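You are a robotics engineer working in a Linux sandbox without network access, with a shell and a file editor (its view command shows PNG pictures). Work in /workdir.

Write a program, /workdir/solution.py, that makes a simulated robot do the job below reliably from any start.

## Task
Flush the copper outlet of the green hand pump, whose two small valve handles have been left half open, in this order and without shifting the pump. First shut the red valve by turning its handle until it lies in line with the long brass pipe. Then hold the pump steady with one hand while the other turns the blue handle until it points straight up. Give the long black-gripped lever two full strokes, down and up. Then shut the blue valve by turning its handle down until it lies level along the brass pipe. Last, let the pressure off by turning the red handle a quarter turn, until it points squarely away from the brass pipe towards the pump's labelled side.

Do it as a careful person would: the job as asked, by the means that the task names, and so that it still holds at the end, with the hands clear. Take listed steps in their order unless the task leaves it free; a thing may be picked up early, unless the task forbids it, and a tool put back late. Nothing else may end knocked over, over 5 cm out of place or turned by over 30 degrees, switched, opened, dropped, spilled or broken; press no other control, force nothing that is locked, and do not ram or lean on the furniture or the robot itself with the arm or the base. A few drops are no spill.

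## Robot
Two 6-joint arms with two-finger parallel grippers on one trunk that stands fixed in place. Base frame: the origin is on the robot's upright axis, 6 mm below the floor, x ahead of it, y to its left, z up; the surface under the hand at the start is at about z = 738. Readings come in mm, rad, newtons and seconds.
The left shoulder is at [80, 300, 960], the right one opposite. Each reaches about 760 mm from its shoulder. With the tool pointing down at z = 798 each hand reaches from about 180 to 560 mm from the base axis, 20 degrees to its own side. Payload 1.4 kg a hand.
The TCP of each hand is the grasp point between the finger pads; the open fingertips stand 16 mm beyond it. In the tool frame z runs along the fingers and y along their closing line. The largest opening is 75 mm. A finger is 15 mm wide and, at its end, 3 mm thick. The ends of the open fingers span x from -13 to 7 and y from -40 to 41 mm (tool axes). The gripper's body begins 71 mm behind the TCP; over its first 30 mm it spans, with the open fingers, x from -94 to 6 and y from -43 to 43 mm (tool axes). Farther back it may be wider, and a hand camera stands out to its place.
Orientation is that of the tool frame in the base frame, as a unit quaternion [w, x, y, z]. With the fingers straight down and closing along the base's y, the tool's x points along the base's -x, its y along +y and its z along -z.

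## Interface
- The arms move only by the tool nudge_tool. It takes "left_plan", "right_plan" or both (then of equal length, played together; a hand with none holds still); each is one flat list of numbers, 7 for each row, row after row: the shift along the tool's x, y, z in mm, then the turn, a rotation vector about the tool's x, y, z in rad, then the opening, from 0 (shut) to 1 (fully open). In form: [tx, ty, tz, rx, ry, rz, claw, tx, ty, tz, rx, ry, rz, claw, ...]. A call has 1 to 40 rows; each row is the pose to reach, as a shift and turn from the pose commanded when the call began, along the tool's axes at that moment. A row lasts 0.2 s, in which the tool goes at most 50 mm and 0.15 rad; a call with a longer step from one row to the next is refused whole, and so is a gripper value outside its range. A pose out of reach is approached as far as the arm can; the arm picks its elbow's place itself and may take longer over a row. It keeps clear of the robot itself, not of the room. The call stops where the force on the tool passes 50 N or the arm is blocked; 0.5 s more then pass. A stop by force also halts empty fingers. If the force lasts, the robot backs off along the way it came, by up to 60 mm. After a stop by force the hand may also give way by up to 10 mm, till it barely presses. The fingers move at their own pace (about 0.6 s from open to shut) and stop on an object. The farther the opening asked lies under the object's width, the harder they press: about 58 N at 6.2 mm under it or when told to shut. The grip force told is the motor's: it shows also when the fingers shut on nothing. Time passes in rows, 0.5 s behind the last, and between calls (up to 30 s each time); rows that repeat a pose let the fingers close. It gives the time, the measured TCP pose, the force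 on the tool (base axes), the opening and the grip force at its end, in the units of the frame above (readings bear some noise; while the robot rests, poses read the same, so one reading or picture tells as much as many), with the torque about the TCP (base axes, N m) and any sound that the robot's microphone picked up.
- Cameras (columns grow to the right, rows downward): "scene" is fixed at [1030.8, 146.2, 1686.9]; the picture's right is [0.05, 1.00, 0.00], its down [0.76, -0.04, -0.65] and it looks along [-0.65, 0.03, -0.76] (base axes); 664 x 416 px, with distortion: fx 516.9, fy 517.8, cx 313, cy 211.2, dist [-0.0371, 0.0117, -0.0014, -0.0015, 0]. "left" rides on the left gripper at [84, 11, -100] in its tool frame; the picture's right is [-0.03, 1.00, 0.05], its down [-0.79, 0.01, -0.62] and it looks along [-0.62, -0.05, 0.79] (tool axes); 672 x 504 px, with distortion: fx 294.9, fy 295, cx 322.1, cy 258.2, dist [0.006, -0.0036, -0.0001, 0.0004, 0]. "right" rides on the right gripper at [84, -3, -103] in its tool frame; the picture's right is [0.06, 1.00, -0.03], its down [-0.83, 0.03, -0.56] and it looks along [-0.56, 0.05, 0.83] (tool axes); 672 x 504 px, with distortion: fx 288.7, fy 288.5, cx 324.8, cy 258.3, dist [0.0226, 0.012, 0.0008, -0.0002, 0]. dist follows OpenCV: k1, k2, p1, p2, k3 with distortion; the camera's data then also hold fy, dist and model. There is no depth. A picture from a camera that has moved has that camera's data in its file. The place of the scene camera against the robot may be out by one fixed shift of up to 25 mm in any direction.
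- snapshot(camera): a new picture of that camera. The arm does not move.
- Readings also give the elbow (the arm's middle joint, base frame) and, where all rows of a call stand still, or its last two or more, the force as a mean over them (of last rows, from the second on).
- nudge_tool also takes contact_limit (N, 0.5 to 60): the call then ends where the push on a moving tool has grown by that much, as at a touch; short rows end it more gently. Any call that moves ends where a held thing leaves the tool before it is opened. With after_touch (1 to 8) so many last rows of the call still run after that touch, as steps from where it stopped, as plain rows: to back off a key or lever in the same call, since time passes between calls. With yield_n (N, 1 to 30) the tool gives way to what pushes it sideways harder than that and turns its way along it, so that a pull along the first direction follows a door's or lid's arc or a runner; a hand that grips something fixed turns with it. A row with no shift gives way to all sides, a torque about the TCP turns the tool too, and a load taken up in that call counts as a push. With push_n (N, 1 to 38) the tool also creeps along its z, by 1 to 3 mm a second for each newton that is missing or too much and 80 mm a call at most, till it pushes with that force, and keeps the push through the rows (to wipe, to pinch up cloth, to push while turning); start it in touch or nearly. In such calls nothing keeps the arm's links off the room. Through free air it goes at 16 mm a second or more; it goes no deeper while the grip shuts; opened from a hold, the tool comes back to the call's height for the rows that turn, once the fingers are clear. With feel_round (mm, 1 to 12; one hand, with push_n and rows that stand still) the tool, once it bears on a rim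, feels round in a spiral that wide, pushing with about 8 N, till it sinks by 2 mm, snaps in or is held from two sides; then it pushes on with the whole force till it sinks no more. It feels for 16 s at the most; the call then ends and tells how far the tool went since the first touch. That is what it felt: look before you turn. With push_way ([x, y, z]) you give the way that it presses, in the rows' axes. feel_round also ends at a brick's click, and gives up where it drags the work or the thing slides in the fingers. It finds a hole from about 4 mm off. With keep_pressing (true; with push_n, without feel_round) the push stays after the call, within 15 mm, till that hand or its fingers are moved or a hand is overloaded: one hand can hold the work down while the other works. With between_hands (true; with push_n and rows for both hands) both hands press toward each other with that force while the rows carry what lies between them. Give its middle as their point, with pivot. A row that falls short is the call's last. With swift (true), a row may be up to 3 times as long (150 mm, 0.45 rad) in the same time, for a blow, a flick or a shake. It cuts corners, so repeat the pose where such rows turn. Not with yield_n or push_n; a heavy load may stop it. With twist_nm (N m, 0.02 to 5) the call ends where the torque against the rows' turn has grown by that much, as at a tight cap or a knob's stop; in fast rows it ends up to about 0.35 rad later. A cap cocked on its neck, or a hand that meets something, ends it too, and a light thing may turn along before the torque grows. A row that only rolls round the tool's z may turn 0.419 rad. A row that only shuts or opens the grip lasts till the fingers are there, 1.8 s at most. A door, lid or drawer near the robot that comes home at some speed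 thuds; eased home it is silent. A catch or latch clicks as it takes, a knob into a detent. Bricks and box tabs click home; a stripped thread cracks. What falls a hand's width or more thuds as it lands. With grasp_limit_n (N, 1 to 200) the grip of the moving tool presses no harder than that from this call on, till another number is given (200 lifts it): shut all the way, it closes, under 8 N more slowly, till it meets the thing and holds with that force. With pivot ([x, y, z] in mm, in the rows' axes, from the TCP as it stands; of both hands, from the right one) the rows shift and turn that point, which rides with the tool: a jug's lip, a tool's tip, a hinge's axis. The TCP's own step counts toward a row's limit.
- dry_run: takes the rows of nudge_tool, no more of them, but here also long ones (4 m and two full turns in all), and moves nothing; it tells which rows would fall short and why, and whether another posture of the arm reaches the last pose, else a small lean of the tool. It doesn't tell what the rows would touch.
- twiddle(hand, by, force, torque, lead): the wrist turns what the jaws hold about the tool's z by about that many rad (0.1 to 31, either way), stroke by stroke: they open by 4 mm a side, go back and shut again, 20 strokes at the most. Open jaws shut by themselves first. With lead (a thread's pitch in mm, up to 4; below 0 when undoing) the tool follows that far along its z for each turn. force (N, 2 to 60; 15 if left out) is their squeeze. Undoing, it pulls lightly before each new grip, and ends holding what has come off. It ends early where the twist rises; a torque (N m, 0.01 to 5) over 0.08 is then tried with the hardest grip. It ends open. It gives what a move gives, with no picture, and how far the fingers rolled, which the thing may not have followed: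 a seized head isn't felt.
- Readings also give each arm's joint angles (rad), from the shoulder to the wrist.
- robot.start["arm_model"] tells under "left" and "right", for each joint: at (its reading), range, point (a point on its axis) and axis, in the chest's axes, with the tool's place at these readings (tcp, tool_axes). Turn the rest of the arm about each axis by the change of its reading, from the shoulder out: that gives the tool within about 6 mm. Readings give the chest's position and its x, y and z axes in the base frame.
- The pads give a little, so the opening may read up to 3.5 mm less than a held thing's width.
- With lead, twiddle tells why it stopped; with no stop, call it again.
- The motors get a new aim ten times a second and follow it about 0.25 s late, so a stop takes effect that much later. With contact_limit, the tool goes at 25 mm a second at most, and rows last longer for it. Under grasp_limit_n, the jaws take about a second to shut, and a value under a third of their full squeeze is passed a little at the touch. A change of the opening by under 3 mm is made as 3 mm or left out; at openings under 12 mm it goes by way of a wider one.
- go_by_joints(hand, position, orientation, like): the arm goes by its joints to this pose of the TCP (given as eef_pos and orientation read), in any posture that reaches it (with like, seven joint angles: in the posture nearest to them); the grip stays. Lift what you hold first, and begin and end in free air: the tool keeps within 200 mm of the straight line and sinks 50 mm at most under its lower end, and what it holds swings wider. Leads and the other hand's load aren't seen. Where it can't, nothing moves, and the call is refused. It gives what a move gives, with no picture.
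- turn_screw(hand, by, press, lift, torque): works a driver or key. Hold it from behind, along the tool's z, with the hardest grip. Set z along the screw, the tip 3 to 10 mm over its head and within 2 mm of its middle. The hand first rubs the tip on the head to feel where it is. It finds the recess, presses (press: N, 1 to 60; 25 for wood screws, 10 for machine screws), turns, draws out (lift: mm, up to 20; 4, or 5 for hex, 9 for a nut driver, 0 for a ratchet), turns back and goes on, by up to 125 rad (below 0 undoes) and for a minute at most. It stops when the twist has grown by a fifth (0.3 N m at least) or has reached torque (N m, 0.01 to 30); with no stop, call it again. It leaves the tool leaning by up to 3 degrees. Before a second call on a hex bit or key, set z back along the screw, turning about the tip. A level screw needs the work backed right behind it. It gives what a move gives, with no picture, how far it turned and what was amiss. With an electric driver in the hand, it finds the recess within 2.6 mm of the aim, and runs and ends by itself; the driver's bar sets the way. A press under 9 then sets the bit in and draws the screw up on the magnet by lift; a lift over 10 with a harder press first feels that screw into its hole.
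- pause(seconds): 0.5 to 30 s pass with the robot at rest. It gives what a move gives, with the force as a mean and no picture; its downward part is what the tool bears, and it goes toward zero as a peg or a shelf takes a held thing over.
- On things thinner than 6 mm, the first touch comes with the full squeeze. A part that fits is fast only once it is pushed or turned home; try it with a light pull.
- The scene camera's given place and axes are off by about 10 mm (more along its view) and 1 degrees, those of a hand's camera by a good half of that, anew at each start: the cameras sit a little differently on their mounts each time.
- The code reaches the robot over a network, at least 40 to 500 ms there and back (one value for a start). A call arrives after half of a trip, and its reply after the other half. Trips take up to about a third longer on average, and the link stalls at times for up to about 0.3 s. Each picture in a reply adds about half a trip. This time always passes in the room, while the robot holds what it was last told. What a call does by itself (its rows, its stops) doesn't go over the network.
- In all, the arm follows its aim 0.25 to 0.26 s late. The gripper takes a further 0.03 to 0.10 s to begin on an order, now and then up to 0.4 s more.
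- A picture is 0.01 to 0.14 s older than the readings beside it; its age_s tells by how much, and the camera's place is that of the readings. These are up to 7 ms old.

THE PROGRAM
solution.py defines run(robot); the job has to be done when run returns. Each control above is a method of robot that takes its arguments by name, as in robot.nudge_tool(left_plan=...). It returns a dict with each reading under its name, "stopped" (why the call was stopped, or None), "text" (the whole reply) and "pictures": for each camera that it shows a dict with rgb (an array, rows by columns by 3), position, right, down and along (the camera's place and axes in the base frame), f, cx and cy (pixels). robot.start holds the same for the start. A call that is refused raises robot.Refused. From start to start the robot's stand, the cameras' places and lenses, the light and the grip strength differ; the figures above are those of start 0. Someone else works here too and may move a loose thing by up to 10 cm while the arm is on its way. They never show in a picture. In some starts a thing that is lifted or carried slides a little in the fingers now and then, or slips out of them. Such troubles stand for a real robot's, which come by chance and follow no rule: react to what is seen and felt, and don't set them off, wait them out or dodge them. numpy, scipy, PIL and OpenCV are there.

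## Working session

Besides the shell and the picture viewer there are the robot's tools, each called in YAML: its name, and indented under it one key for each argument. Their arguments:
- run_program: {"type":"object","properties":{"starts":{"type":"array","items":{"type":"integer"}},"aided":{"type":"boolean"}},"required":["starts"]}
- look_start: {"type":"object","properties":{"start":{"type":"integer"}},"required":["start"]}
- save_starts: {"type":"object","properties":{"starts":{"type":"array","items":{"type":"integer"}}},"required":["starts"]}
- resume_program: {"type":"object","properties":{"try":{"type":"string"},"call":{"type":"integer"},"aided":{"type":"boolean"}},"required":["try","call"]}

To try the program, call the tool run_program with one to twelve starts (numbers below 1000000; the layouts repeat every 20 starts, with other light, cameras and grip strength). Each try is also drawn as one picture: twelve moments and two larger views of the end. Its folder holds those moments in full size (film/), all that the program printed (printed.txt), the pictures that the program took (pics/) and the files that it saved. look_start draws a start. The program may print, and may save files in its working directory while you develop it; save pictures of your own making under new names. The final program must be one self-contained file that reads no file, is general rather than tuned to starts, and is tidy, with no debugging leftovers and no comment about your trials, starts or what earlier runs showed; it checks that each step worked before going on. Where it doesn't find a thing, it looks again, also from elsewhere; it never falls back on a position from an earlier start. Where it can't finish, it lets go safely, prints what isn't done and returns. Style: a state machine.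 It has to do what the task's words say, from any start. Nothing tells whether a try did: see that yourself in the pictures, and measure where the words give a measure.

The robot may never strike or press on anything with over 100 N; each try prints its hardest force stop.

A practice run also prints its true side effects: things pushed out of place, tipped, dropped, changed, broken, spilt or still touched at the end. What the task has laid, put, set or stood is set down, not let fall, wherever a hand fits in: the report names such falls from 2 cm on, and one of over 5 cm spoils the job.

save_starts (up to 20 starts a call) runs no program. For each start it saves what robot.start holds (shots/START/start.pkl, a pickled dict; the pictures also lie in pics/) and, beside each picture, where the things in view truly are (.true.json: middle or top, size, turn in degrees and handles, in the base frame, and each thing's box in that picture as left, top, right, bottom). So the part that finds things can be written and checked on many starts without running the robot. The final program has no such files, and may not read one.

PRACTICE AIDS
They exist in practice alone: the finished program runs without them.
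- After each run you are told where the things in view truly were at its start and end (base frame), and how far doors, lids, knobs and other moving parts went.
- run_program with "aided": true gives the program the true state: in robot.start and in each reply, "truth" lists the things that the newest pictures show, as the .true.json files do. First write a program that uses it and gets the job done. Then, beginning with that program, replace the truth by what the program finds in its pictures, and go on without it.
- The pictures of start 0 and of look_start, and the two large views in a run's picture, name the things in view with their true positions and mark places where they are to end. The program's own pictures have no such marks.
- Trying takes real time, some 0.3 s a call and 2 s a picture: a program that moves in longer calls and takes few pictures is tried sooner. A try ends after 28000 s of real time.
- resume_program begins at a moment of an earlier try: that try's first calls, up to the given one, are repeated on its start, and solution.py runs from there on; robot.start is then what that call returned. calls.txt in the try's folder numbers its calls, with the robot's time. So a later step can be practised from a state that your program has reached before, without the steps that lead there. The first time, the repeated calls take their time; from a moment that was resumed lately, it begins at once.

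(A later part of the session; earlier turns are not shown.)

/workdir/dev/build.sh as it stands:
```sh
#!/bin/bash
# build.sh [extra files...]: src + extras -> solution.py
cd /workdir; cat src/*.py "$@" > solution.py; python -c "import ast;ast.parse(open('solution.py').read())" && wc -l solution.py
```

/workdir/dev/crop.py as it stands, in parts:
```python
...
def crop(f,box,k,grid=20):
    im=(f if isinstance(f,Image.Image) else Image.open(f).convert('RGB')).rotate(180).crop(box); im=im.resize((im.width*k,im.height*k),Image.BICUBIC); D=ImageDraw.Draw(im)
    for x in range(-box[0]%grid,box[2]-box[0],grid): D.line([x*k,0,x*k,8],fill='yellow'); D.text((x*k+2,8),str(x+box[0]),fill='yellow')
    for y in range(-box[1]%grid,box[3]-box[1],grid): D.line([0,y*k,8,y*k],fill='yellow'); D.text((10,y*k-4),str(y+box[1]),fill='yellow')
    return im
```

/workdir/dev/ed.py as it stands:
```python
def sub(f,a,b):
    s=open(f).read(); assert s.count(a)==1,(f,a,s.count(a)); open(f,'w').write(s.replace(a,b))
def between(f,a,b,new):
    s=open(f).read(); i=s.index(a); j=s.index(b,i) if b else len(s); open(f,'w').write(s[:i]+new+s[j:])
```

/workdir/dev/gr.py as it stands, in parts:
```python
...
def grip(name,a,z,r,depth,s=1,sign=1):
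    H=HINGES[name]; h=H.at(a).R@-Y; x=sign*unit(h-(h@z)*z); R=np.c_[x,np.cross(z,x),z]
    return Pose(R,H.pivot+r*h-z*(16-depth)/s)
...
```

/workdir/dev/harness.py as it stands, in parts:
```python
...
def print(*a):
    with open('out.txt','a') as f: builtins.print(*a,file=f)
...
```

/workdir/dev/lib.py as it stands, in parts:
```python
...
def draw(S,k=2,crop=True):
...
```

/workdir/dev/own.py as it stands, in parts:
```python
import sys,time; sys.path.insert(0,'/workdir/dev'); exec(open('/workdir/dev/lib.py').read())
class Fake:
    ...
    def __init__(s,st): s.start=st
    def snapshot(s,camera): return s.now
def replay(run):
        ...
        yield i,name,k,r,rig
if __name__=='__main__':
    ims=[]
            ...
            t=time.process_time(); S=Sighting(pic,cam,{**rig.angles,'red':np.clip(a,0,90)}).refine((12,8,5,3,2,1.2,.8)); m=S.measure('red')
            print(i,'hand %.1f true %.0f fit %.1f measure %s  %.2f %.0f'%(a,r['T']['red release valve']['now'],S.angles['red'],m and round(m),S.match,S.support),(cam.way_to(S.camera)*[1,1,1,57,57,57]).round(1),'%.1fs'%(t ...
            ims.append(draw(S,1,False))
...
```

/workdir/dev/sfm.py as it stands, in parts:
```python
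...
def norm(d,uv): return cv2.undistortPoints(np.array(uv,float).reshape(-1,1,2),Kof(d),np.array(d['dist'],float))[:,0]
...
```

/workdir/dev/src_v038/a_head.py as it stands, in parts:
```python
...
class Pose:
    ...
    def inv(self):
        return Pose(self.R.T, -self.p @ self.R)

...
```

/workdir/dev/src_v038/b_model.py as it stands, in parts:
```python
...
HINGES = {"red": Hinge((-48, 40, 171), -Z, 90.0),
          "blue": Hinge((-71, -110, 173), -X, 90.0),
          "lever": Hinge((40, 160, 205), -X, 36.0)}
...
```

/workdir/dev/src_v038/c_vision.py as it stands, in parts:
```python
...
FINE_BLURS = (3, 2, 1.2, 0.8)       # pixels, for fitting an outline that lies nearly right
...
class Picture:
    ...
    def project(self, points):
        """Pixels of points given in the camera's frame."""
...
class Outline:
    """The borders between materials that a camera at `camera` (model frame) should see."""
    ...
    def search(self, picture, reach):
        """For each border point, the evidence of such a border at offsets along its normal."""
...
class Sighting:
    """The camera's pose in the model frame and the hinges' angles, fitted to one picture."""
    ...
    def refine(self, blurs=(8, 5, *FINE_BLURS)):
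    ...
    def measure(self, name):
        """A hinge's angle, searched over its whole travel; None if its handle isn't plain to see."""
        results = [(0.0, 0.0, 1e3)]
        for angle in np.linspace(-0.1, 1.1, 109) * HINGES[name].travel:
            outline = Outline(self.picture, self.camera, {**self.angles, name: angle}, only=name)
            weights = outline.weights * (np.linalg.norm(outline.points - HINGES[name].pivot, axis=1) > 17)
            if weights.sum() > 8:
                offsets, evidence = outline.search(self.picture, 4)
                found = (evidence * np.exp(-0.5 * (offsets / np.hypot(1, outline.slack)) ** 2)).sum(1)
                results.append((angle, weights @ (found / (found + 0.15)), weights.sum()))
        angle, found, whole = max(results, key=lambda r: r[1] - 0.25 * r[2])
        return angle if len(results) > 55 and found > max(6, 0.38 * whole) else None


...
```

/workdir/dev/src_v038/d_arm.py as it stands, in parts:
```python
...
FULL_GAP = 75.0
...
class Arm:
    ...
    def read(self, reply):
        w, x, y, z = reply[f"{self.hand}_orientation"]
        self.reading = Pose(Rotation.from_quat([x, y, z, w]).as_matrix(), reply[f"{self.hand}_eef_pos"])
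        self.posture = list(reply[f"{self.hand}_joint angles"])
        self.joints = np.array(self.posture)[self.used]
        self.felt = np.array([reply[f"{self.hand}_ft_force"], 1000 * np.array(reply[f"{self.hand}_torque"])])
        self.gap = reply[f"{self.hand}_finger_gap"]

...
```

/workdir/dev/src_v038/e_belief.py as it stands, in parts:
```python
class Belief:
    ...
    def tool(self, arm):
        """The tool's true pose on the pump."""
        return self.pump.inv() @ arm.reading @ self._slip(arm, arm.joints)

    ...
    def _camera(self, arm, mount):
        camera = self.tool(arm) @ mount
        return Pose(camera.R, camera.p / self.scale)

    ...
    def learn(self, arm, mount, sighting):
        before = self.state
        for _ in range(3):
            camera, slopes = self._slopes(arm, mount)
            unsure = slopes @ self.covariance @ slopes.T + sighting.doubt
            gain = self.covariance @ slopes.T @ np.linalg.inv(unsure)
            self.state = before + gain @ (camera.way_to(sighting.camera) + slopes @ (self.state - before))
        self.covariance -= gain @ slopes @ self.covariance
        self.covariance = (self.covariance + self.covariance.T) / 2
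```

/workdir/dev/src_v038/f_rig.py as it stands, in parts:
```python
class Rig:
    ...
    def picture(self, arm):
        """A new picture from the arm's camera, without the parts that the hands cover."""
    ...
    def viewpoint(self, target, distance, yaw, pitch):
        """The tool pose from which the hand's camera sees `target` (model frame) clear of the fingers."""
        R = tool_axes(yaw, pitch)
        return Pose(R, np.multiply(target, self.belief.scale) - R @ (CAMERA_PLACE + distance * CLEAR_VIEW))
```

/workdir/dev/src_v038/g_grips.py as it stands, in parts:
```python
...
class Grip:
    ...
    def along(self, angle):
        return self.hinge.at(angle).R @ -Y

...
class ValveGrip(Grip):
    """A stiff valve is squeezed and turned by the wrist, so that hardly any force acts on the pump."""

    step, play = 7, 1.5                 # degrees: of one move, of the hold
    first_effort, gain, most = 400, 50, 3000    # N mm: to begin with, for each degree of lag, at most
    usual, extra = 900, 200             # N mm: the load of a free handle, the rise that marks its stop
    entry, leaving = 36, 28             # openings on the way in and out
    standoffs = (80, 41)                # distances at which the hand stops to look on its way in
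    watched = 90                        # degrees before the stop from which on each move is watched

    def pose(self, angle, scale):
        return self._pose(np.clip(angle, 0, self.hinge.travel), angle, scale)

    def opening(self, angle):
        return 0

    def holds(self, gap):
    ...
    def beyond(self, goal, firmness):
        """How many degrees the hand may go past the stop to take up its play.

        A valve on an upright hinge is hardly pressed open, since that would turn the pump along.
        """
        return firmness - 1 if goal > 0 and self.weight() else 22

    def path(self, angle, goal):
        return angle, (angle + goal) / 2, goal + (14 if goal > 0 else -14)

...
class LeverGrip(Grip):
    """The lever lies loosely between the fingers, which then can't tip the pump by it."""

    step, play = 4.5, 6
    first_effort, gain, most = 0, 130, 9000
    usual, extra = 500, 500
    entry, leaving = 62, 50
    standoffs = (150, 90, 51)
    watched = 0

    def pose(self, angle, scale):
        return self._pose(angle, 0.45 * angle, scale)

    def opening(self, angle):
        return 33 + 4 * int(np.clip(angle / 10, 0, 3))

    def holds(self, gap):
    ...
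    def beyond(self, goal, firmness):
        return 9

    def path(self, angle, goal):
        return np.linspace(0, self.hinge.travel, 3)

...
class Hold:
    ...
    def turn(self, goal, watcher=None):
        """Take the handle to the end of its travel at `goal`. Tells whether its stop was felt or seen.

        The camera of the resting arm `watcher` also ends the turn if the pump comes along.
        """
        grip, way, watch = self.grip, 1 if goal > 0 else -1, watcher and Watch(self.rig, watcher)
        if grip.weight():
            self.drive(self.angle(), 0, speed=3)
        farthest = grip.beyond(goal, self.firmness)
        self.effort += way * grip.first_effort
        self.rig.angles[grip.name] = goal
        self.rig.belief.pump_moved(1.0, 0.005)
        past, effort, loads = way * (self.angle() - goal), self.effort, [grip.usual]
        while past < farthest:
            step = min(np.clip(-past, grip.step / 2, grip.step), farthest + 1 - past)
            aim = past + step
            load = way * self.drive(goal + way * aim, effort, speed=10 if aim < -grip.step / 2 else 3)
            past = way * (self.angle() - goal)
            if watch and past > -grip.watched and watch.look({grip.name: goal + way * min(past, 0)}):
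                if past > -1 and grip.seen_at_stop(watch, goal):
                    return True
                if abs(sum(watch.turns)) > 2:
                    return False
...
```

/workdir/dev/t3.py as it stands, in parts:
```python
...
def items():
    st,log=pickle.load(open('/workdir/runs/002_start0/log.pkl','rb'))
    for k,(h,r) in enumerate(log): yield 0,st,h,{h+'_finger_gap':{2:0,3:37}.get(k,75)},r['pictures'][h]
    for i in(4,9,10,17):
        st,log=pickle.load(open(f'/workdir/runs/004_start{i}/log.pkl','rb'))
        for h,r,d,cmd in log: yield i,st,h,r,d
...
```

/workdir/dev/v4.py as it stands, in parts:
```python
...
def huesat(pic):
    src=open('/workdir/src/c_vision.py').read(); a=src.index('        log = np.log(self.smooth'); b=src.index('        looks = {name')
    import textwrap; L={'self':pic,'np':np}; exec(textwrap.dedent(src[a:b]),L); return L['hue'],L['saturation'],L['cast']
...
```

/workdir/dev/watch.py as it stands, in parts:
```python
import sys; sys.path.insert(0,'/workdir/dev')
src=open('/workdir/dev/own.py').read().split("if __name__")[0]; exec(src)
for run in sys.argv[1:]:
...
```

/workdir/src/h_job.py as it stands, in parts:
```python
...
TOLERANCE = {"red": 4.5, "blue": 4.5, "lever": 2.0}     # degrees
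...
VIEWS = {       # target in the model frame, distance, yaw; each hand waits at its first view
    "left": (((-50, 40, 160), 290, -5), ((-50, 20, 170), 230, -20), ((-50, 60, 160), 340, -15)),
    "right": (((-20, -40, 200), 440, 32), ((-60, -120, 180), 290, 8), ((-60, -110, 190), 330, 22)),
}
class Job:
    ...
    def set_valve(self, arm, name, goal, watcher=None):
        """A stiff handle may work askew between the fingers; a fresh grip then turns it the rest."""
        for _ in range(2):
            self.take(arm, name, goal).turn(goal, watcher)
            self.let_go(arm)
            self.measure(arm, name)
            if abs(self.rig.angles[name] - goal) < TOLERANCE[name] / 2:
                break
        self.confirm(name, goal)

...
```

```bash
cd /workdir; python dev/sum.py 039 | grep -v ^lever | cut -c1-260; grep -E "take|turned|>|fingers 0|measure" runs/039_start47776/out.txt | awk '/take red 8/{p=1} p' | sed 's/ b -*0.*//' | tail -12
```

```text
== 039_start11
 look#3l:NONE r=44.0 l=36.0 b=44.0
red2 at[0,-1,-1]lag6 | n18 end-13.8 true -0 ld0.8/1.2 gap16-19 z-1..4 F9 r=-1.0 hold[-2,0,-1]lag3 53.0
blue0 at[0,0,0]lag3 | n11 end92.1 true 90 ld0.9/1.8 gap15-16 z-2..1 F6 b=89.0 l=36.0
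blue0 at[0,0,0]lag4 | n18 end-4.4 true -0 ld0.9/1.4 gap15-17 z-1..1 F6 b=1.0
red8 at[-1,2,1]lag2 |NOSTOP n17 end91.7 true 83 ld0.9/1.1 gap16-19 z-1..5 F9 r=83.0
red8 at[1,1,1]lag4 |NOSTOP n6 end90.2 true 88 ld0.8/0.9 gap15-15 z3..4 F6 r=88.0 DONE  minmatch [0.39, 90.0] [0.54, 171.0] [0.47, 268.0]
== 039_start42671
 r=44.0 l=36.0 b=44.0
red2 at[-1,-2,1]lag6 | n17 end-12.8 true -0 ld0.9/1.2 gap16-19 z0..4 F8 r=-1.0 hold[-3,0,1]lag2 52.8
blue0 at[-2,1,0]lag4 | n10 end92.0 true 90 ld0.8/1.3 gap15-16 z-2..0 F8 b=88.0 l=36.0
blue0 at[-3,1,1]lag4 | n18 end-4.4 true -0 ld0.9/1.2 gap15-17 z-1..1 F5 b=1.0
red8 at[0,2,-1]lag4 |ABORT n15 end86.4 true 61 ld1.0/1.0 gap16-21 z-0..2 F9 !!Could not open the red valve: the fingers are not on the red handle. r=61.0 l=36.0 b=1.0
red8 at[1,0,0]lag4 |NOSTOP n7 end90.2 true 87 ld0.9/0.9 gap15-16 z4..5 F8 r=87.0
red8 at[1,0,-1]lag2 |NOSTOP n6 end90.2 true 88 ld0.8/0.8 gap15-15 z-0..0 F7 r=88.0 DONE  minmatch [0.44, 111.0] [0.48, 189.0] [0.44, 236.0]
== 039_start47776
 r=45.0 l=36.0 b=45.0
red0 at[-1,-1,2]lag5 | n15 end-7.5 true -0 ld0.9/1.4 gap16-18 z2..4 F8 r=0.0 hold[0,0,0]lag4 52.6
blue0 at[-2,3,0]lag5 | n10 end91.4 true 90 ld0.8/1.5 gap15-16 z-3..-0 F9 b=89.0 l=36.0
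blue1 at[-2,1,0]lag3 | n17 end-4.1 true -0 ld0.9/1.4 gap15-16 z-0..1 F4 b=1.0
red8 at[0,0,0]lag6 |NOSTOP n17 end92.9 true 86 ld1.0/1.1 gap16-18 z-4..4 F7 r=86.0
red8 at[3,0,2]lag3 |NOSTOP n6 end90.2 true 88 ld0.8/0.9 gap15-15 z2..3 F5 r=87.0 DONE  minmatch [0.42, 118.0] [0.53, 163.0] [0.48, 264.0]
turned red 90.0 False
  measure red 86.0 TRUE r 87
  fingers 0 14.8 [-0.5  1.2  0.1] 52.0 TRUE r 87
take red 8
   > 86.6 87.2 u 0.00 [ 5.1 -0.2  3.1] 14.8 [ 2. -1. 14.] tq 0.02 r 86
   > 90.7 88.8 u 0.40 [ 5.9 -2.   2.7] 14.8 [-4.  0. 12.] tq -0.77 r 87
   > 91.0 89.4 u 0.50 [ 6.1 -3.   2.5] 14.8 [-4.  1. 12.] tq -0.84 r 87
   > 91.0 89.5 u 0.57 [ 6.3 -3.1  2.5] 14.8 [-5.  1. 11.] tq -0.79 r 87
   > 91.0 90.0 u 0.65 [ 6.3 -3.4  2.5] 14.8 [-4.  2. 11.] tq -0.80 r 88
   > 91.0 90.2 u 0.70 [ 6.2 -3.1  2.5] 14.8 [-4.  1. 13.] tq -0.88 r 88
turned red 90.0 False
  measure red 87.0 TRUE r 88
```

```bash
cd /workdir && grep -E "take|turned|>|fingers 0|measure|Could" runs/039_start42671/out.txt | awk '/fingers 0/{l=$0} /take red 8/&&!p{p=1;print l} p' | sed 's/ b -*0.*//' | head -32; python - <<'EOF'
import glob,re,numpy as np
num=lambda s:[float(x) for x in re.findall(r'-?\d+\.?\d*',s)]
for d in sorted(glob.glob('/workdir/runs/0[123][1-9]*/out.txt')):
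    if d.split('/')[-2][:3] not in '015 016 017 021 031 033 035 037 039': continue
    line=''; name=None
    for l in open(d):
        w=l.split()
        if not w: continue
        if w[0]=='fingers' and w[1]=='0': g0=float(w[2]); F=num(l)[5]
        if w[0]=='take': rows=[]; name=w[1]+w[2]
        if w[0]=='>': rows.append(num(l))
        if w[0] in('turned','Could') and name and name[0]!='l' and rows:
            r=np.array([x[:13] for x in rows]); k=11 if name[0]=='r' else 12
            line+=' %s +%.1f lag%.0f'%(name,r[:,6].max()-g0,np.abs(r[:,1]-r[:,k]).max()); rows=[]
    print(d.split('/')[-2].ljust(15),'F%.0f'%F,line)
EOF
```

```text
  fingers 0 16.0 [ 0.3  0.5 -1. ] 53.5 TRUE r -0
take red 8
   > 0.4 1.1 u 0.00 [-0.1  6.7  1.9] 16.0 [-6.  2. 12.] tq 0.00 r 0
   > 8.1 3.8 u 0.40 [2.6 6.4 1.3] 16.0 [-5.  1. 12.] tq -0.98 r 1
   > 10.8 7.2 u 0.61 [3.6 6.  1.2] 16.3 [-3.  0. 13.] tq -0.97 r 3
   > 14.2 10.9 u 0.80 [4.  5.2 1. ] 16.6 [-2.  1. 13.] tq -0.97 r 6
   > 17.9 15.6 u 0.96 [4.7 3.8 1.2] 17.0 [-0.  1. 12.] tq -0.97 r 9
   > 22.6 20.5 u 1.08 [5.6 3.  1.2] 17.3 [-8.  5.  8.] tq -0.98 r 13
   > 27.5 25.9 u 1.18 [6.2 1.6 1.4] 17.6 [-7.  4.  9.] tq -1.01 r 17
   > 32.9 31.9 u 1.26 [ 6.5 -0.3  1.1] 18.2 [ 4. -0. 15.] tq -1.02 r 21
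   > 38.9 37.9 u 1.31 [ 7.2 -1.5  1.3] 18.6 [-2.  2. 13.] tq -0.95 r 26
   > 44.9 44.5 u 1.36 [ 7.9 -3.1  1.1] 18.9 [-4.  3. 10.] tq -0.96 r 31
   > 51.5 51.7 u 1.38 [ 7.9 -4.7  0.3] 19.5 [-3.  2. 12.] tq -0.96 r 37
   > 58.7 59.5 u 1.37 [ 8.5 -7.3  0.5] 19.8 [-1.  1. 13.] tq -0.88 r 43
   > 66.5 67.9 u 1.33 [  8.2 -10.    0.6] 20.5 [-4.  3. 11.] tq -0.82 r 49
   > 74.9 77.0 u 1.26 [  8.2 -13.1   0.1] 20.8 [ 1.  0. 15.] tq -0.84 r 55
   > 84.0 86.4 u 1.15 [  7.8 -15.9  -0.2] 21.1 [-7.  2.  9.] tq -0.94 r 61
Could not open the red valve: the fingers are not on the red handle.
  measure red 61.0 TRUE r 62
  measure lever 36.0 TRUE r 62
  measure blue 1.0 TRUE r 62
  fingers 0 16.0 [0.6 0.4 1.2] 53.1 TRUE r 61
take red 8
   > 61.3 61.3 u 0.00 [4.  3.3 4. ] 16.0 [ 2. -2. 14.] tq -0.02 r 61
   > 68.3 65.6 u 0.40 [6.3 0.4 3.8] 16.0 [-4.  1. 10.] tq -0.81 r 63
   > 72.6 71.0 u 0.53 [ 7.  -1.1  4. ] 16.0 [-8.  2.  9.] tq -0.90 r 68
   > 78.0 76.8 u 0.61 [ 7.2 -2.1  3.8] 16.0 [-7.  3. 10.] tq -0.81 r 74
   > 83.8 83.4 u 0.67 [ 7.4 -3.2  4.1] 15.4 [-7.  2.  9.] tq -0.88 r 80
   > 90.0 89.3 u 0.69 [ 7.4 -4.1  4.5] 15.0 [-4.  1. 11.] tq -0.86 r 86
   > 91.0 90.2 u 0.73 [ 7.3 -4.1  4.6] 15.0 [-3.  2. 12.] tq -0.87 r 87
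turned red 90.0 False
  measure red 87.0 TRUE r 87
015_start1      F57  red4 +2.2 lag11 blue0 +0.0 lag2 blue0 +1.8 lag4 red10 +2.3 lag11
015_start19     F59  red0 +0.0 lag1 blue0 +-0.4 lag2 blue1 +1.8 lag6 red8 +0.0 lag1
015_start8      F59  red2 +1.2 lag8 blue0 +0.0 lag1 blue1 +0.8 lag2 red8 +0.8 lag6
016_start11     F53  red2 +2.9 lag14 blue0 +0.0 lag2 blue0 +1.9 lag5 red8 +3.1 lag12
016_start12     F53  red2 +1.5 lag8 blue0 +0.0 lag2 blue0 +1.8 lag5 red8 +0.8 lag7
016_start3      F60  red0 +0.0 lag1 blue0 +0.0 lag1 blue0 +1.7 lag5 red8 +0.0 lag1
016_start5      F59  red1 +0.4 lag3 blue0 +0.0 lag1 blue0 +2.2 lag6 red8 +0.4 lag3
016_start6      F51  red0 +1.5 lag7 blue0 +0.0 lag3 blue0 +2.1 lag6 red8 +0.9 lag6
016_start7      F55  red0 +0.0 lag2 blue0 +0.0 lag2 blue0 +1.8 lag5 red8 +0.0 lag2
016_start9      F54  red0 +0.0 lag1 blue0 +-0.2 lag3 blue0 +1.8 lag4 red8 +0.0 lag2
017_start13     F52  red0 +0.0 lag0 blue0 +-0.2 lag2 blue1 +1.5 lag4 red8 +0.2 lag2
017_start14     F57  red0 +2.1 lag9 blue0 +0.0 lag2 blue0 +2.4 lag6 red8 +1.5 lag7
017_start15     F52  red0 +0.0 lag1 blue0 +-0.4 lag2 blue0 +2.4 lag5 red8 +0.3 lag1
017_start16     F52  red0 +0.8 lag6 blue0 +0.0 lag3 blue1 +2.8 lag9 red8 +1.2 lag6
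017_start17     F57  red1 +1.0 lag7 blue0 +0.0 lag3 blue0 +2.4 lag5 red8 +0.9 lag5
017_start18     F54  red0 +0.0 lag1 blue0 +0.0 lag2 blue0 +2.2 lag6 red8 +0.4 lag2
017_start2      F59  red0 +0.0 lag1 blue0 +-0.3 lag2 blue1 +1.3 lag4 red8 +0.1 lag1
021_start1020   F58  red0 +0.8 lag5 blue0 +0.0 lag1 blue1 +1.1 lag4 red8 +1.6 lag9
021_start4083   F60  red0 +0.0 lag1 blue0 +-0.3 lag2 blue0 +1.5 lag4 red8 +0.0 lag1
031_start14293  F52  red0 +0.0 lag1 blue0 +0.0 lag2 blue1 +3.1 lag9 red8 +0.0 lag1
031_start17356  F52  red0 +1.0 lag5 blue0 +0.0 lag3 blue1 +1.4 lag4 red8 +1.5 lag8
033_start1      F57  red4 +2.2 lag12 blue0 +0.0 lag2 blue0 +1.8 lag4 red10 +0.8 lag5
033_start1020   F58  red0 +0.8 lag5 blue0 +0.0 lag1 blue0 +1.5 lag4 red8 +1.6 lag7
033_start14293  F52  red0 +0.0 lag1 blue0 +0.0 lag3 blue1 +2.1 lag6 red8 +0.0 lag2
033_start17356  F52  red0 +1.6 lag8 blue0 +0.2 lag3 blue1 +2.9 lag8 red8 +1.6 lag8
035_start39608  F59  red2 +1.8 lag10 blue0 +0.0 lag2 blue1 +1.4 lag4 red8 +0.7 lag5
037_start1020   F58  red0 +0.4 lag4 blue0 +0.0 lag1 blue1 +1.5 lag3 red8 +1.6 lag7
037_start11     F52  red2 +2.6 lag14 blue0 +0.2 lag2 blue0 +1.9 lag4 red8 +2.4 lag10 red8 +0.2 lag3
037_start17356  F51  red0 +0.7 lag5 blue0 +0.0 lag3 blue1 +1.4 lag4 red8 +1.5 lag8
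037_start35524  F59  red1 +0.7 lag4 blue0 +0.0 lag1 blue0 +1.8 lag4 red8 +0.3 lag5
037_start36545  F59  red2 +1.7 lag8 blue0 +0.0 lag2 blue0 +1.7 lag4 red8 +1.2 lag6
037_start39608  F59  red2 +1.8 lag10 blue0 +0.0 lag1 blue1 +0.9 lag2 red8 +0.4 lag5
039_start11     F53  red2 +2.7 lag14 blue0 +0.2 lag2 blue0 +1.9 lag4 red8 +2.6 lag10 red8 +0.0 lag2
039_start42671  F53  red2 +2.9 lag13 blue0 +0.0 lag2 blue0 +1.9 lag4 red8 +5.1 lag25 red8 +0.0 lag3 red8 +0.3 lag2
039_start47776  F52  red0 +1.8 lag8 blue0 +0.3 lag1 blue1 +1.0 lag4 red8 +2.6 lag11 red8 +0.0 lag2
```

```bash
cd /workdir && python - <<'EOF'
import sys; sys.path.insert(0,'dev')
from ed import *
f='src/g_grips.py'
sub(f,'return firmness - 1 if','return firmness - 0.5 if')
sub(f,'''    entry, leaving = 36, 28             # openings on the way in and out
''','''    entry, leaving = 36, 28             # openings on the way in and out
    prying = 3.4                        # how far the handle may work the fingers apart
''')
sub(f,'''    entry, leaving = 62, 50
''','''    entry, leaving = 62, 50
    prying = FULL_GAP
''')
sub(f,'''        farthest = grip.beyond(goal, self.firmness)
''','''        farthest, widest = grip.beyond(goal, self.firmness), self.arm.gap + grip.prying
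''')
sub(f,'''        while past < farthest:
''','''        while past < farthest and self.arm.gap < widest:
''')
sub(f,'''        The camera of the resting arm `watcher` also ends the turn if the pump comes along.
''','''        The turn ends early if the handle is about to slip from the fingers, or if the camera of the
        resting arm `watcher` sees the pump come along.
''')
f='src/h_job.py'
sub(f,'for _ in range(2):','for _ in range(3):')
sub(f,'< TOLERANCE[name] / 2:','< TOLERANCE[name] - 1:')
EOF
dev/build.sh dev/harness.py
```

```text
1266 solution.py
```

```bash
cd /workdir && grep -n "prying\|firmness - \|range(3)\|TOLERANCE\[name\]" src/g_grips.py src/h_job.py && cat > dev/exp20.py <<'EOF'
ValveGrip.prying=2.0
EOF
dev/build.sh dev/harness.py dev/exp20.py
```

```text
src/g_grips.py:41:    prying = 3.4                        # how far the handle may work the fingers apart
src/g_grips.py:70:        return firmness - 0.5 if goal > 0 and self.weight() else 22
src/g_grips.py:87:    prying = FULL_GAP
src/g_grips.py:187:        farthest, widest = grip.beyond(goal, self.firmness), self.arm.gap + grip.prying
src/h_job.py:156:        if short > TOLERANCE[name]:
src/h_job.py:207:        for _ in range(3):
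src/h_job.py:211:            if abs(self.rig.angles[name] - goal) < TOLERANCE[name] - 1:
1267 solution.py
```

run_program:
  starts: [42671,14293]
  aided: true

```text
start 42671: the program ran to its end; ended at 456 s after 337 calls; force stops 0; side effects: none; picture: runs/040_start42671/film.png
truly, at the start (base frame, mm): red release valve middle [566.0, 63.0, 996.0], turned to 45.0 degrees (shut 0.0, open 90.0); green test pump middle [636.0, 35.0, 948.0], turned -93.0 degrees; blue stub valve middle [552.0, -104.0, 1025.0], turned to 45.0 degrees (shut 0.0, open 90.0); pump lever middle [678.0, 28.0, 1163.0], turned to -0.0 degrees (shut 0.0, open 36.0); narrow waste elbow middle [374.0, -385.0, 836.0], turned -83.0 degrees; wide waste elbow middle [487.0, -433.0, 839.0], turned -62.0 degrees; swept waste tee middle [552.0, -501.0, 838.0], turned -58.0 degrees; waste pipe adaptor middle [499.0, -553.0, 838.0], turned -93.0 degrees; small double pipe clip middle [627.0, -456.0, 821.0], turned -69.0 degrees; clear pipe clip bag middle [728.0, -300.0, 847.0], turned -93.0 degrees; pump piston middle [685.0, 146.0, 1029.0], slid to 0.0 (shut 0.0, open 44.0); large double pipe clip middle [607.0, -584.0, 821.0], turned -66.0 degrees; pipe clip board middle [746.0, 375.0, 837.0], turned -93.0 degrees; brass blanking cap middle [582.0, 6.0, 1001.0], turned -93.0 degrees; valve cap middle [549.0, -636.0, 855.0], turned -93.0 degrees; air admittance valve middle [549.0, -636.0, 833.0], turned -93.0 degrees
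truly, at the end (base frame, mm): red release valve middle [559.0, 83.0, 996.0], turned to 88.7 degrees (shut 0.0, open 90.0); green test pump middle [635.0, 35.0, 948.0], turned -94.0 degrees; blue stub valve middle [550.0, -114.0, 999.0], turned to -0.0 degrees (shut 0.0, open 90.0); pump lever middle [678.0, 28.0, 1163.0], turned to -0.0 degrees (shut 0.0, open 36.0); pump gauge needle middle [580.0, 177.0, 1034.0], turned to 0.0 degrees (shut 0.0, open 270.0); narrow waste elbow middle [374.0, -385.0, 836.0], turned -83.0 degrees; brass blanking cap middle [582.0, 6.0, 1001.0], turned -93.0 degrees; pump piston middle [685.0, 146.0, 1029.0], slid to 0.0 (shut 0.0, open 44.0); wide waste elbow middle [487.0, -433.0, 839.0], turned -62.0 degrees
truly, parts that move: red release valve turns from 0 (shut) to 90 (open) degrees: 45 at the start, 1.4 to 88.7 on the way, 88.7 at the end; blue stub valve turns from 0 (shut) to 90 (open) degrees: 45 at the start, -0 to 90 on the way, -0 at the end; pump lever turns from 0 (shut) to 36 (open) degrees: -0 at the start, -0 to 36 on the way, -0 at the end; pump piston slides from 0 (shut) to 44 (open) mm: 0 at the start, 0 to 43.1 on the way, 0 at the end; large loose clip right lid turns from 0 (shut) to 150 (open) degrees: 70 at the start, 70 to 70 on the way, 70 at the end; pump gauge needle turns from 0 (shut) to 270 (open) degrees: 0 at the start, 0 to 0 on the way, 0 at the end; small clip jaw turns from -5 (shut) to 20 (open) degrees: -5 at the start, -5 to -5 on the way, -5 at the end; front right small clip lid turns from 0 (shut) to 150 (open) degrees: -0 at the start, -0 to -0 on the way, -0 at the end

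start 14293: the program ran to its end; ended at 344 s after 250 calls; force stops 0; side effects: none; picture: runs/040_start14293/film.png
truly, at the start (base frame, mm): red release valve middle [609.0, 77.0, 880.0], turned to 45.0 degrees (shut 0.0, open 90.0); green test pump middle [669.0, 50.0, 837.0], turned -96.0 degrees; blue stub valve middle [590.0, -70.0, 905.0], turned to 45.0 degrees (shut 0.0, open 90.0); pump lever middle [707.0, 41.0, 1027.0], turned to -0.0 degrees (shut 0.0, open 36.0); narrow waste elbow middle [422.0, -309.0, 739.0], turned -84.0 degrees; wide waste elbow middle [519.0, -356.0, 741.0], turned -65.0 degrees; washing-up liquid middle [488.0, 342.0, 826.0], turned 49.0 degrees; waste pipe adaptor middle [524.0, -462.0, 741.0], turned -96.0 degrees; swept waste tee middle [573.0, -419.0, 741.0], turned -61.0 degrees; swept waste bend middle [436.0, -526.0, 742.0], turned 173.0 degrees; small clip jaw middle [641.0, -354.0, 726.0], turned to -5.0 degrees (shut -5.0, open 20.0); small double pipe clip middle [641.0, -382.0, 726.0], turned -72.0 degrees; small loose clip left lid middle [649.0, -360.0, 726.0], turned to -0.0 degrees (shut 0.0, open 150.0); valve cap middle [564.0, -538.0, 756.0], turned -96.0 degrees; small loose clip right lid middle [660.0, -395.0, 726.0], turned to -0.0 degrees (shut 0.0, open 150.0); air admittance valve middle [564.0, -538.0, 736.0], turned -96.0 degrees
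truly, at the end (base frame, mm): red release valve middle [604.0, 95.0, 880.0], turned to 90.0 degrees (shut 0.0, open 90.0); green test pump middle [669.0, 50.0, 837.0], turned -96.0 degrees; blue stub valve middle [589.0, -79.0, 883.0], turned to -0.0 degrees (shut 0.0, open 90.0); pump lever middle [707.0, 41.0, 1027.0], turned to -0.0 degrees (shut 0.0, open 36.0); pump gauge needle middle [626.0, 176.0, 913.0], turned to 0.0 degrees (shut 0.0, open 270.0); washing-up liquid middle [488.0, 342.0, 826.0], turned 49.0 degrees; lid middle [627.0, 381.0, 959.0], turned 176.0 degrees; narrow waste elbow middle [422.0, -309.0, 739.0], turned -84.0 degrees; brass blanking cap middle [621.0, 26.0, 885.0], turned -96.0 degrees
truly, parts that move: red release valve turns from 0 (shut) to 90 (open) degrees: 45 at the start, -0 to 90 on the way, 90 at the end; blue stub valve turns from 0 (shut) to 90 (open) degrees: 45 at the start, -0 to 90 on the way, -0 at the end; pump lever turns from 0 (shut) to 36 (open) degrees: -0 at the start, -0 to 36 on the way, -0 at the end; small clip jaw turns from -5 (shut) to 20 (open) degrees: -5 at the start, -5 to -5 on the way, -5 at the end; small loose clip left lid turns from 0 (shut) to 150 (open) degrees: -0 at the start, -0 to -0 on the way, -0 at the end; small loose clip right lid turns from 0 (shut) to 150 (open) degrees: -0 at the start, -0 to -0 on the way, -0 at the end; pump gauge needle turns from 0 (shut) to 270 (open) degrees: 0 at the start, 0 to 0 on the way, 0 at the end; pump piston slides from 0 (shut) to 39 (open) mm: 0 at the start, 0 to 38 on the way, 0 at the end
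```

```bash
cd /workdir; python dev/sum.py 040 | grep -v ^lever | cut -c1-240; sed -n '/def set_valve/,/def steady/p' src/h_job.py
```

```text
== 040_start14293
 r=43.0 l=36.0 b=44.0
red0 at[0,-1,-1]lag4 | n9 end-0.8 true -0 ld0.3/0.6 gap14-14 z4..5 F6 r=3.0 hold[0,0,0]lag4 46.6
blue0 at[1,-1,-1]lag3 | n9 end91.9 true 90 ld0.8/1.1 gap13-14 z-2..-1 F9 b=89.0 l=36.0 look#92l:NONE
blue1 at[0,0,-1]lag5 | n17 end-5.4 true -0 ld0.8/1.1 gap13-15 z-1..0 F6 b=0.0
red8 at[1,0,-1]lag5 | n14 end90.6 true 90 ld0.1/0.4 gap13-14 z3..5 F4 r=89.0 DONE  minmatch [0.37, 66.0] [0.48, 195.0] [0.42, 202.0]
== 040_start42671
 r=44.0 l=36.0 b=44.0
red2 at[-1,-1,-1]lag4 |NOSTOP n14 end-5.9 true 5 ld0.8/1.0 gap16-19 z-1..4 F9 r=4.0
red2 at[-1,-3,0]lag4 | n7 end-0.2 true 2 ld0.8/0.8 gap16-16 z3..4 F7 r=1.0 hold[0,0,0]lag4 52.8
blue0 at[1,0,-1]lag4 | n10 end92.0 true 90 ld0.8/1.3 gap15-16 z-2..0 F8 b=88.0 l=36.0
blue0 at[0,1,0]lag4 | n18 end-5.2 true -0 ld0.9/1.3 gap15-17 z-2..1 F5 b=0.0
red8 at[0,1,2]lag6 |NOSTOP n16 end91.0 true 85 ld0.9/1.0 gap16-18 z-1..6 F8 r=85.0
red8 at[1,2,1]lag3 |NOSTOP n6 end90.8 true 89 ld0.8/0.9 gap15-15 z3..4 F9 r=88.0 DONE  minmatch [0.44, 111.0] [0.48, 187.0] [0.44, 232.0]
    def set_valve(self, arm, name, goal, watcher=None):
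        """A stiff handle may work askew between the fingers; a fresh grip then turns it the rest."""
        for _ in range(3):
            self.take(arm, name, goal).turn(goal, watcher)
            self.let_go(arm)
            self.measure(arm, name)
            if abs(self.rig.angles[name] - goal) < TOLERANCE[name] - 1:
                break
        self.confirm(name, goal)

    def steady_pump(self, arm):
```

```bash
cd /workdir && dev/build.sh && cp solution.py dev/solution_v041.py && python - <<'EOF'
import glob,re,collections
C=collections.defaultdict(collections.Counter); W=[]
for d in sorted(glob.glob('/workdir/runs/*/out.txt')):
    if int(d.split('/')[-2][:3])<15: continue
    for l in open(d):
        m=re.match(r'\s+measure (\w+) (\S+) TRUE r (\S+) b (\S+) l (\S+)',l)
        if not m or m[1]=='lever': continue
        t=float(m[3] if m[1]=='red' else m[4])
        if t in (0,45,90):
            e='None' if m[2]=='None' else round(float(m[2])-t); C[m[1],abs(t)][e]+=1
            if e=='None' or abs(e)>=3: W.append((d.split('/')[-2],m[1],t,e))
for k in sorted(C): print(k,sorted(C[k].items(),key=str))
print(W)
EOF
grep -n "look#\|measure" runs/040_start14293/out.txt | sed -n 1,14p | cut -c1-100
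```

```text
1202 solution.py
('blue', 0.0) [(-1, 2), (0, 14), (1, 28), (2, 1)]
('blue', 45.0) [(-1, 48), (0, 13)]
('blue', 90.0) [(-1, 33), (-2, 12)]
('red', 0.0) [(-1, 12), (0, 24), (1, 11), (2, 6), (3, 4)]
('red', 45.0) [(-1, 21), (-2, 15), (0, 9)]
('red', 90.0) [(-1, 27), (-2, 13), (0, 7)]
[('016_start3', 'red', 0.0, 3), ('018_start3', 'red', 0.0, 3), ('033_start14293', 'red', 0.0, 3), ('040_start14293', 'red', 0.0, 3)]
1:look#3 left 0.53 318 [-109.5  -81.4   39.3] s 0.983
2:look#4 right 0.51 247 [ 15.2 -17.9 -21.8] s 0.941
3:look#6 left 0.55 579 [1.1 4.7 4.5] s 0.945
4:  measure red 43.0 TRUE r 45 b 45 l 36 pump [669.0, 50.0, 837.0] -96.0
5:look#8 right 0.48 360 [-3.5 -0.6 -1.2] s 0.946
6:  measure lever 36.0 TRUE r 45 b 45 l 36 pump [669.0, 50.0, 837.0] -96.0
7:  measure blue 44.0 TRUE r 45 b 45 l 36 pump [669.0, 50.0, 837.0] -96.0
9:look#11 left 0.51 349 [ 1.4 -0.4 -0.1] s 0.944
10:look#13 left 0.46 361 [-0.6 -0.6 -0.1] s 0.945
33:look#42 left 0.55 591 [-1.4 -2.1 -0.6] s 0.945
34:  measure red 3.0 TRUE r 0 b 45 l 36 pump [669.0, 50.0, 837.0] -96.0
36:look#45 left 0.53 318 [-1.5 -0.9 -0.8] s 0.944
37:look#47 left 0.56 294 [-0.1  0.1  0.4] s 0.946
41:look#57 right 0.53 195 [-3.2  2.8 -0.1] s 0.946
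```

```bash
cd /workdir && cat > dev/meas.py <<'EOF'
import sys; sys.path.insert(0,'/workdir/dev')
exec(open('/workdir/dev/own.py').read().split("if __name__")[0])
ims=[]
for run in sys.argv[1:]:
    done=False
    for i,name,k,r,rig in replay(run):
        if name=='snapshot' and k['camera']=='left' and abs(r['T']['red release valve']['now'])<.3:
            pic=rig.picture(rig.left); S=Sighting(pic,rig.belief._camera(rig.left,rig.mounts['left']),rig.angles).refine(FINE_BLURS)
            out=[]
            for a in range(-4,9):
                o=Outline(pic,S.camera,{**S.angles,'red':a},only='red'); w=o.weights*(np.linalg.norm(o.points-HINGES['red'].pivot,axis=1)>17)
                off,ev=o.search(pic,4); f=(ev*np.exp(-.5*(off/np.hypot(1,o.slack))**2)).sum(1); out.append('%d:%.1f'%(a,w@(f/(f+.15))-.25*w.sum()))
            print(run,i,'fit %.1f'%S.angles['red'],' '.join(out))
            S.angles['red']=0; im=draw(S,6,False); c=pic.project(S.camera.inv()([-48,15,171]))*6
            ims.append(im.crop((c[0]-330,c[1]-170,c[0]+330,c[1]+170))); break
W=Image.new('RGB',(1320,340*((len(ims)+1)//2)))
for j,im in enumerate(ims): W.paste(im,(j%2*660,j//2*340))
W.save('/tmp/meas.png')
EOF
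python dev/meas.py 040_start14293 016_start3 037_start11 037_start36545
```

```text
040_start14293 41 fit 1.5 -4:3.2 -3:4.2 -2:4.9 -1:5.7 0:6.0 1:6.2 2:6.2 3:6.3 4:5.8 5:5.3 6:4.6 7:3.5 8:2.7
016_start3 32 fit 1.2 -4:1.8 -3:2.4 -2:3.3 -1:3.3 0:3.9 1:4.1 2:4.0 3:4.1 4:3.6 5:3.2 6:2.7 7:2.1 8:1.5
037_start11 60 fit 0.2 -4:4.7 -3:6.1 -2:7.1 -1:7.5 0:7.5 1:7.3 2:6.7 3:5.5 4:4.4 5:3.1 6:1.3 7:-0.1 8:-1.0
037_start36545 57 fit 1.2 -4:1.9 -3:2.9 -2:3.6 -1:4.3 0:4.6 1:4.8 2:4.5 3:4.5 4:4.2 5:3.4 6:2.7 7:1.7 8:1.0
```

View /tmp/meas.png

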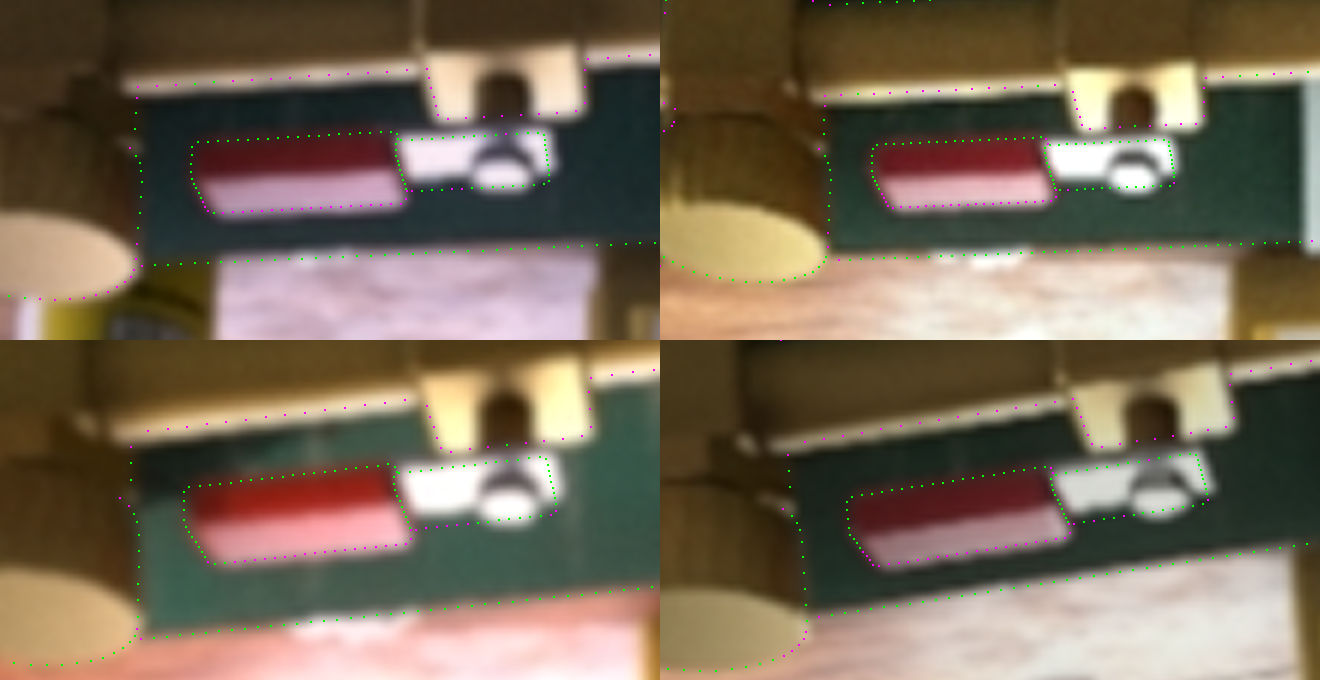

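```bash
cd /workdir && cp -r src dev/src_v041 && python - <<'EOF'
import sys; sys.path.insert(0,'dev')
from ed import *
sub('src/c_vision.py','''        angle, found, whole = max(results, key=lambda r: r[1] - 0.25 * r[2])
        return angle if len(results) > 55 and found > max(6, 0.38 * whole) else None
''','''        angles, found, whole = np.transpose(results)
        scores = found - 0.25 * whole
        best = scores.argmax()
        if len(results) <= 55 or found[best] <= max(6, 0.38 * whole[best]):
            return None
        return angles[(scores > 0.85 * scores[best]) & (np.abs(angles - angles[best]) < 5.5)].mean()
''')
EOF
cat > dev/meas2.py <<'EOF'
import sys,collections; sys.path.insert(0,'/workdir/dev')
exec(open('/workdir/dev/own.py').read().split("if __name__")[0])
E=collections.defaultdict(list)
for run in sys.argv[1:]:
    seen=collections.Counter()
    for i,name,k,r,rig in replay(run):
        if name!='snapshot' or i<5: continue
        arm=getattr(rig,k['camera']); T=r['T']
        tr=dict(red=T['red release valve']['now'],blue=T['blue stub valve']['now'],lever=36-T['pump lever']['now'])
        cam=rig.belief._camera(arm,rig.mounts[arm.hand])
        if np.linalg.norm(rig.belief.tool(arm).p-rig.viewpoint(*VIEWS[arm.hand][0],52).p)>40: continue
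        todo=[(n,round(tr[n])) for n in (['red'] if arm.hand=='left' else ['blue','lever']) if round(tr[n]) in (0,36,45,88,89,90) and not seen[n,round(tr[n])]]
        if not todo: continue
        S=Sighting(rig.picture(arm),cam,tr).refine(FINE_BLURS)
        for n,t in todo:
            seen[n,t]+=1; m=S.measure(n); E[n,90 if t>80 else t].append('None' if m is None else '%.1f'%(m-tr[n]))
for k in sorted(E): print(k,' '.join(E[k]))
EOF
python dev/meas2.py 040_start14293 016_start3 016_start7 016_start9 017_start15 017_start2 037_start11 037_start36545 037_start1020 037_start39608 037_start35524 039_start47776 033_start1
```

```text
('blue', 0) 0.5 0.5 1.0 0.5 0.0 0.5 1.0 0.5 1.0 0.5 0.5 1.5 1.5
('blue', 45) -1.0 -1.0 0.0 -1.0 -1.0 -1.0 -1.0 -1.0 0.0 -0.5 -1.0 -0.5 -1.0
('blue', 90) -1.5 -1.5 -1.5 -0.5 -1.5 -1.5 -1.0 -1.0 -1.5 -1.0 -1.5 -1.0 -1.5
('lever', 0) -0.1 0.0 -0.2 -0.2 -0.2 -0.2 -0.2 0.0
('lever', 36) -0.2 -0.2 -0.2 -0.2 -0.2 -0.2 -0.2 -0.2 -0.2 -0.2 -0.2 -0.2 -0.2
('red', 0) 1.3 2.0 0.0 2.5 1.0 0.0 0.0 1.5 0.5 1.5 0.0 -0.6 -1.0
('red', 45) -1.5 -1.5 -1.0 -2.0 -1.5 -1.5 -1.0 -1.5 -2.0 -1.5 -1.0 -0.5 -2.0
('red', 90) -1.0 -1.0 -1.0 -1.5 -1.0 -1.5 -0.5 -0.9 -1.5 -1.3 -1.0 -0.5 0.0
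```

```bash
cd /workdir && dev/build.sh && cp solution.py dev/solution_v041.py && rm -rf dev/src_v041 && cp -r src dev/src_v041 && grep -c "harness\|REC\b" solution.py; awk 'length>110' solution.py | wc -l
```

```text
1206 solution.py
0
0
```

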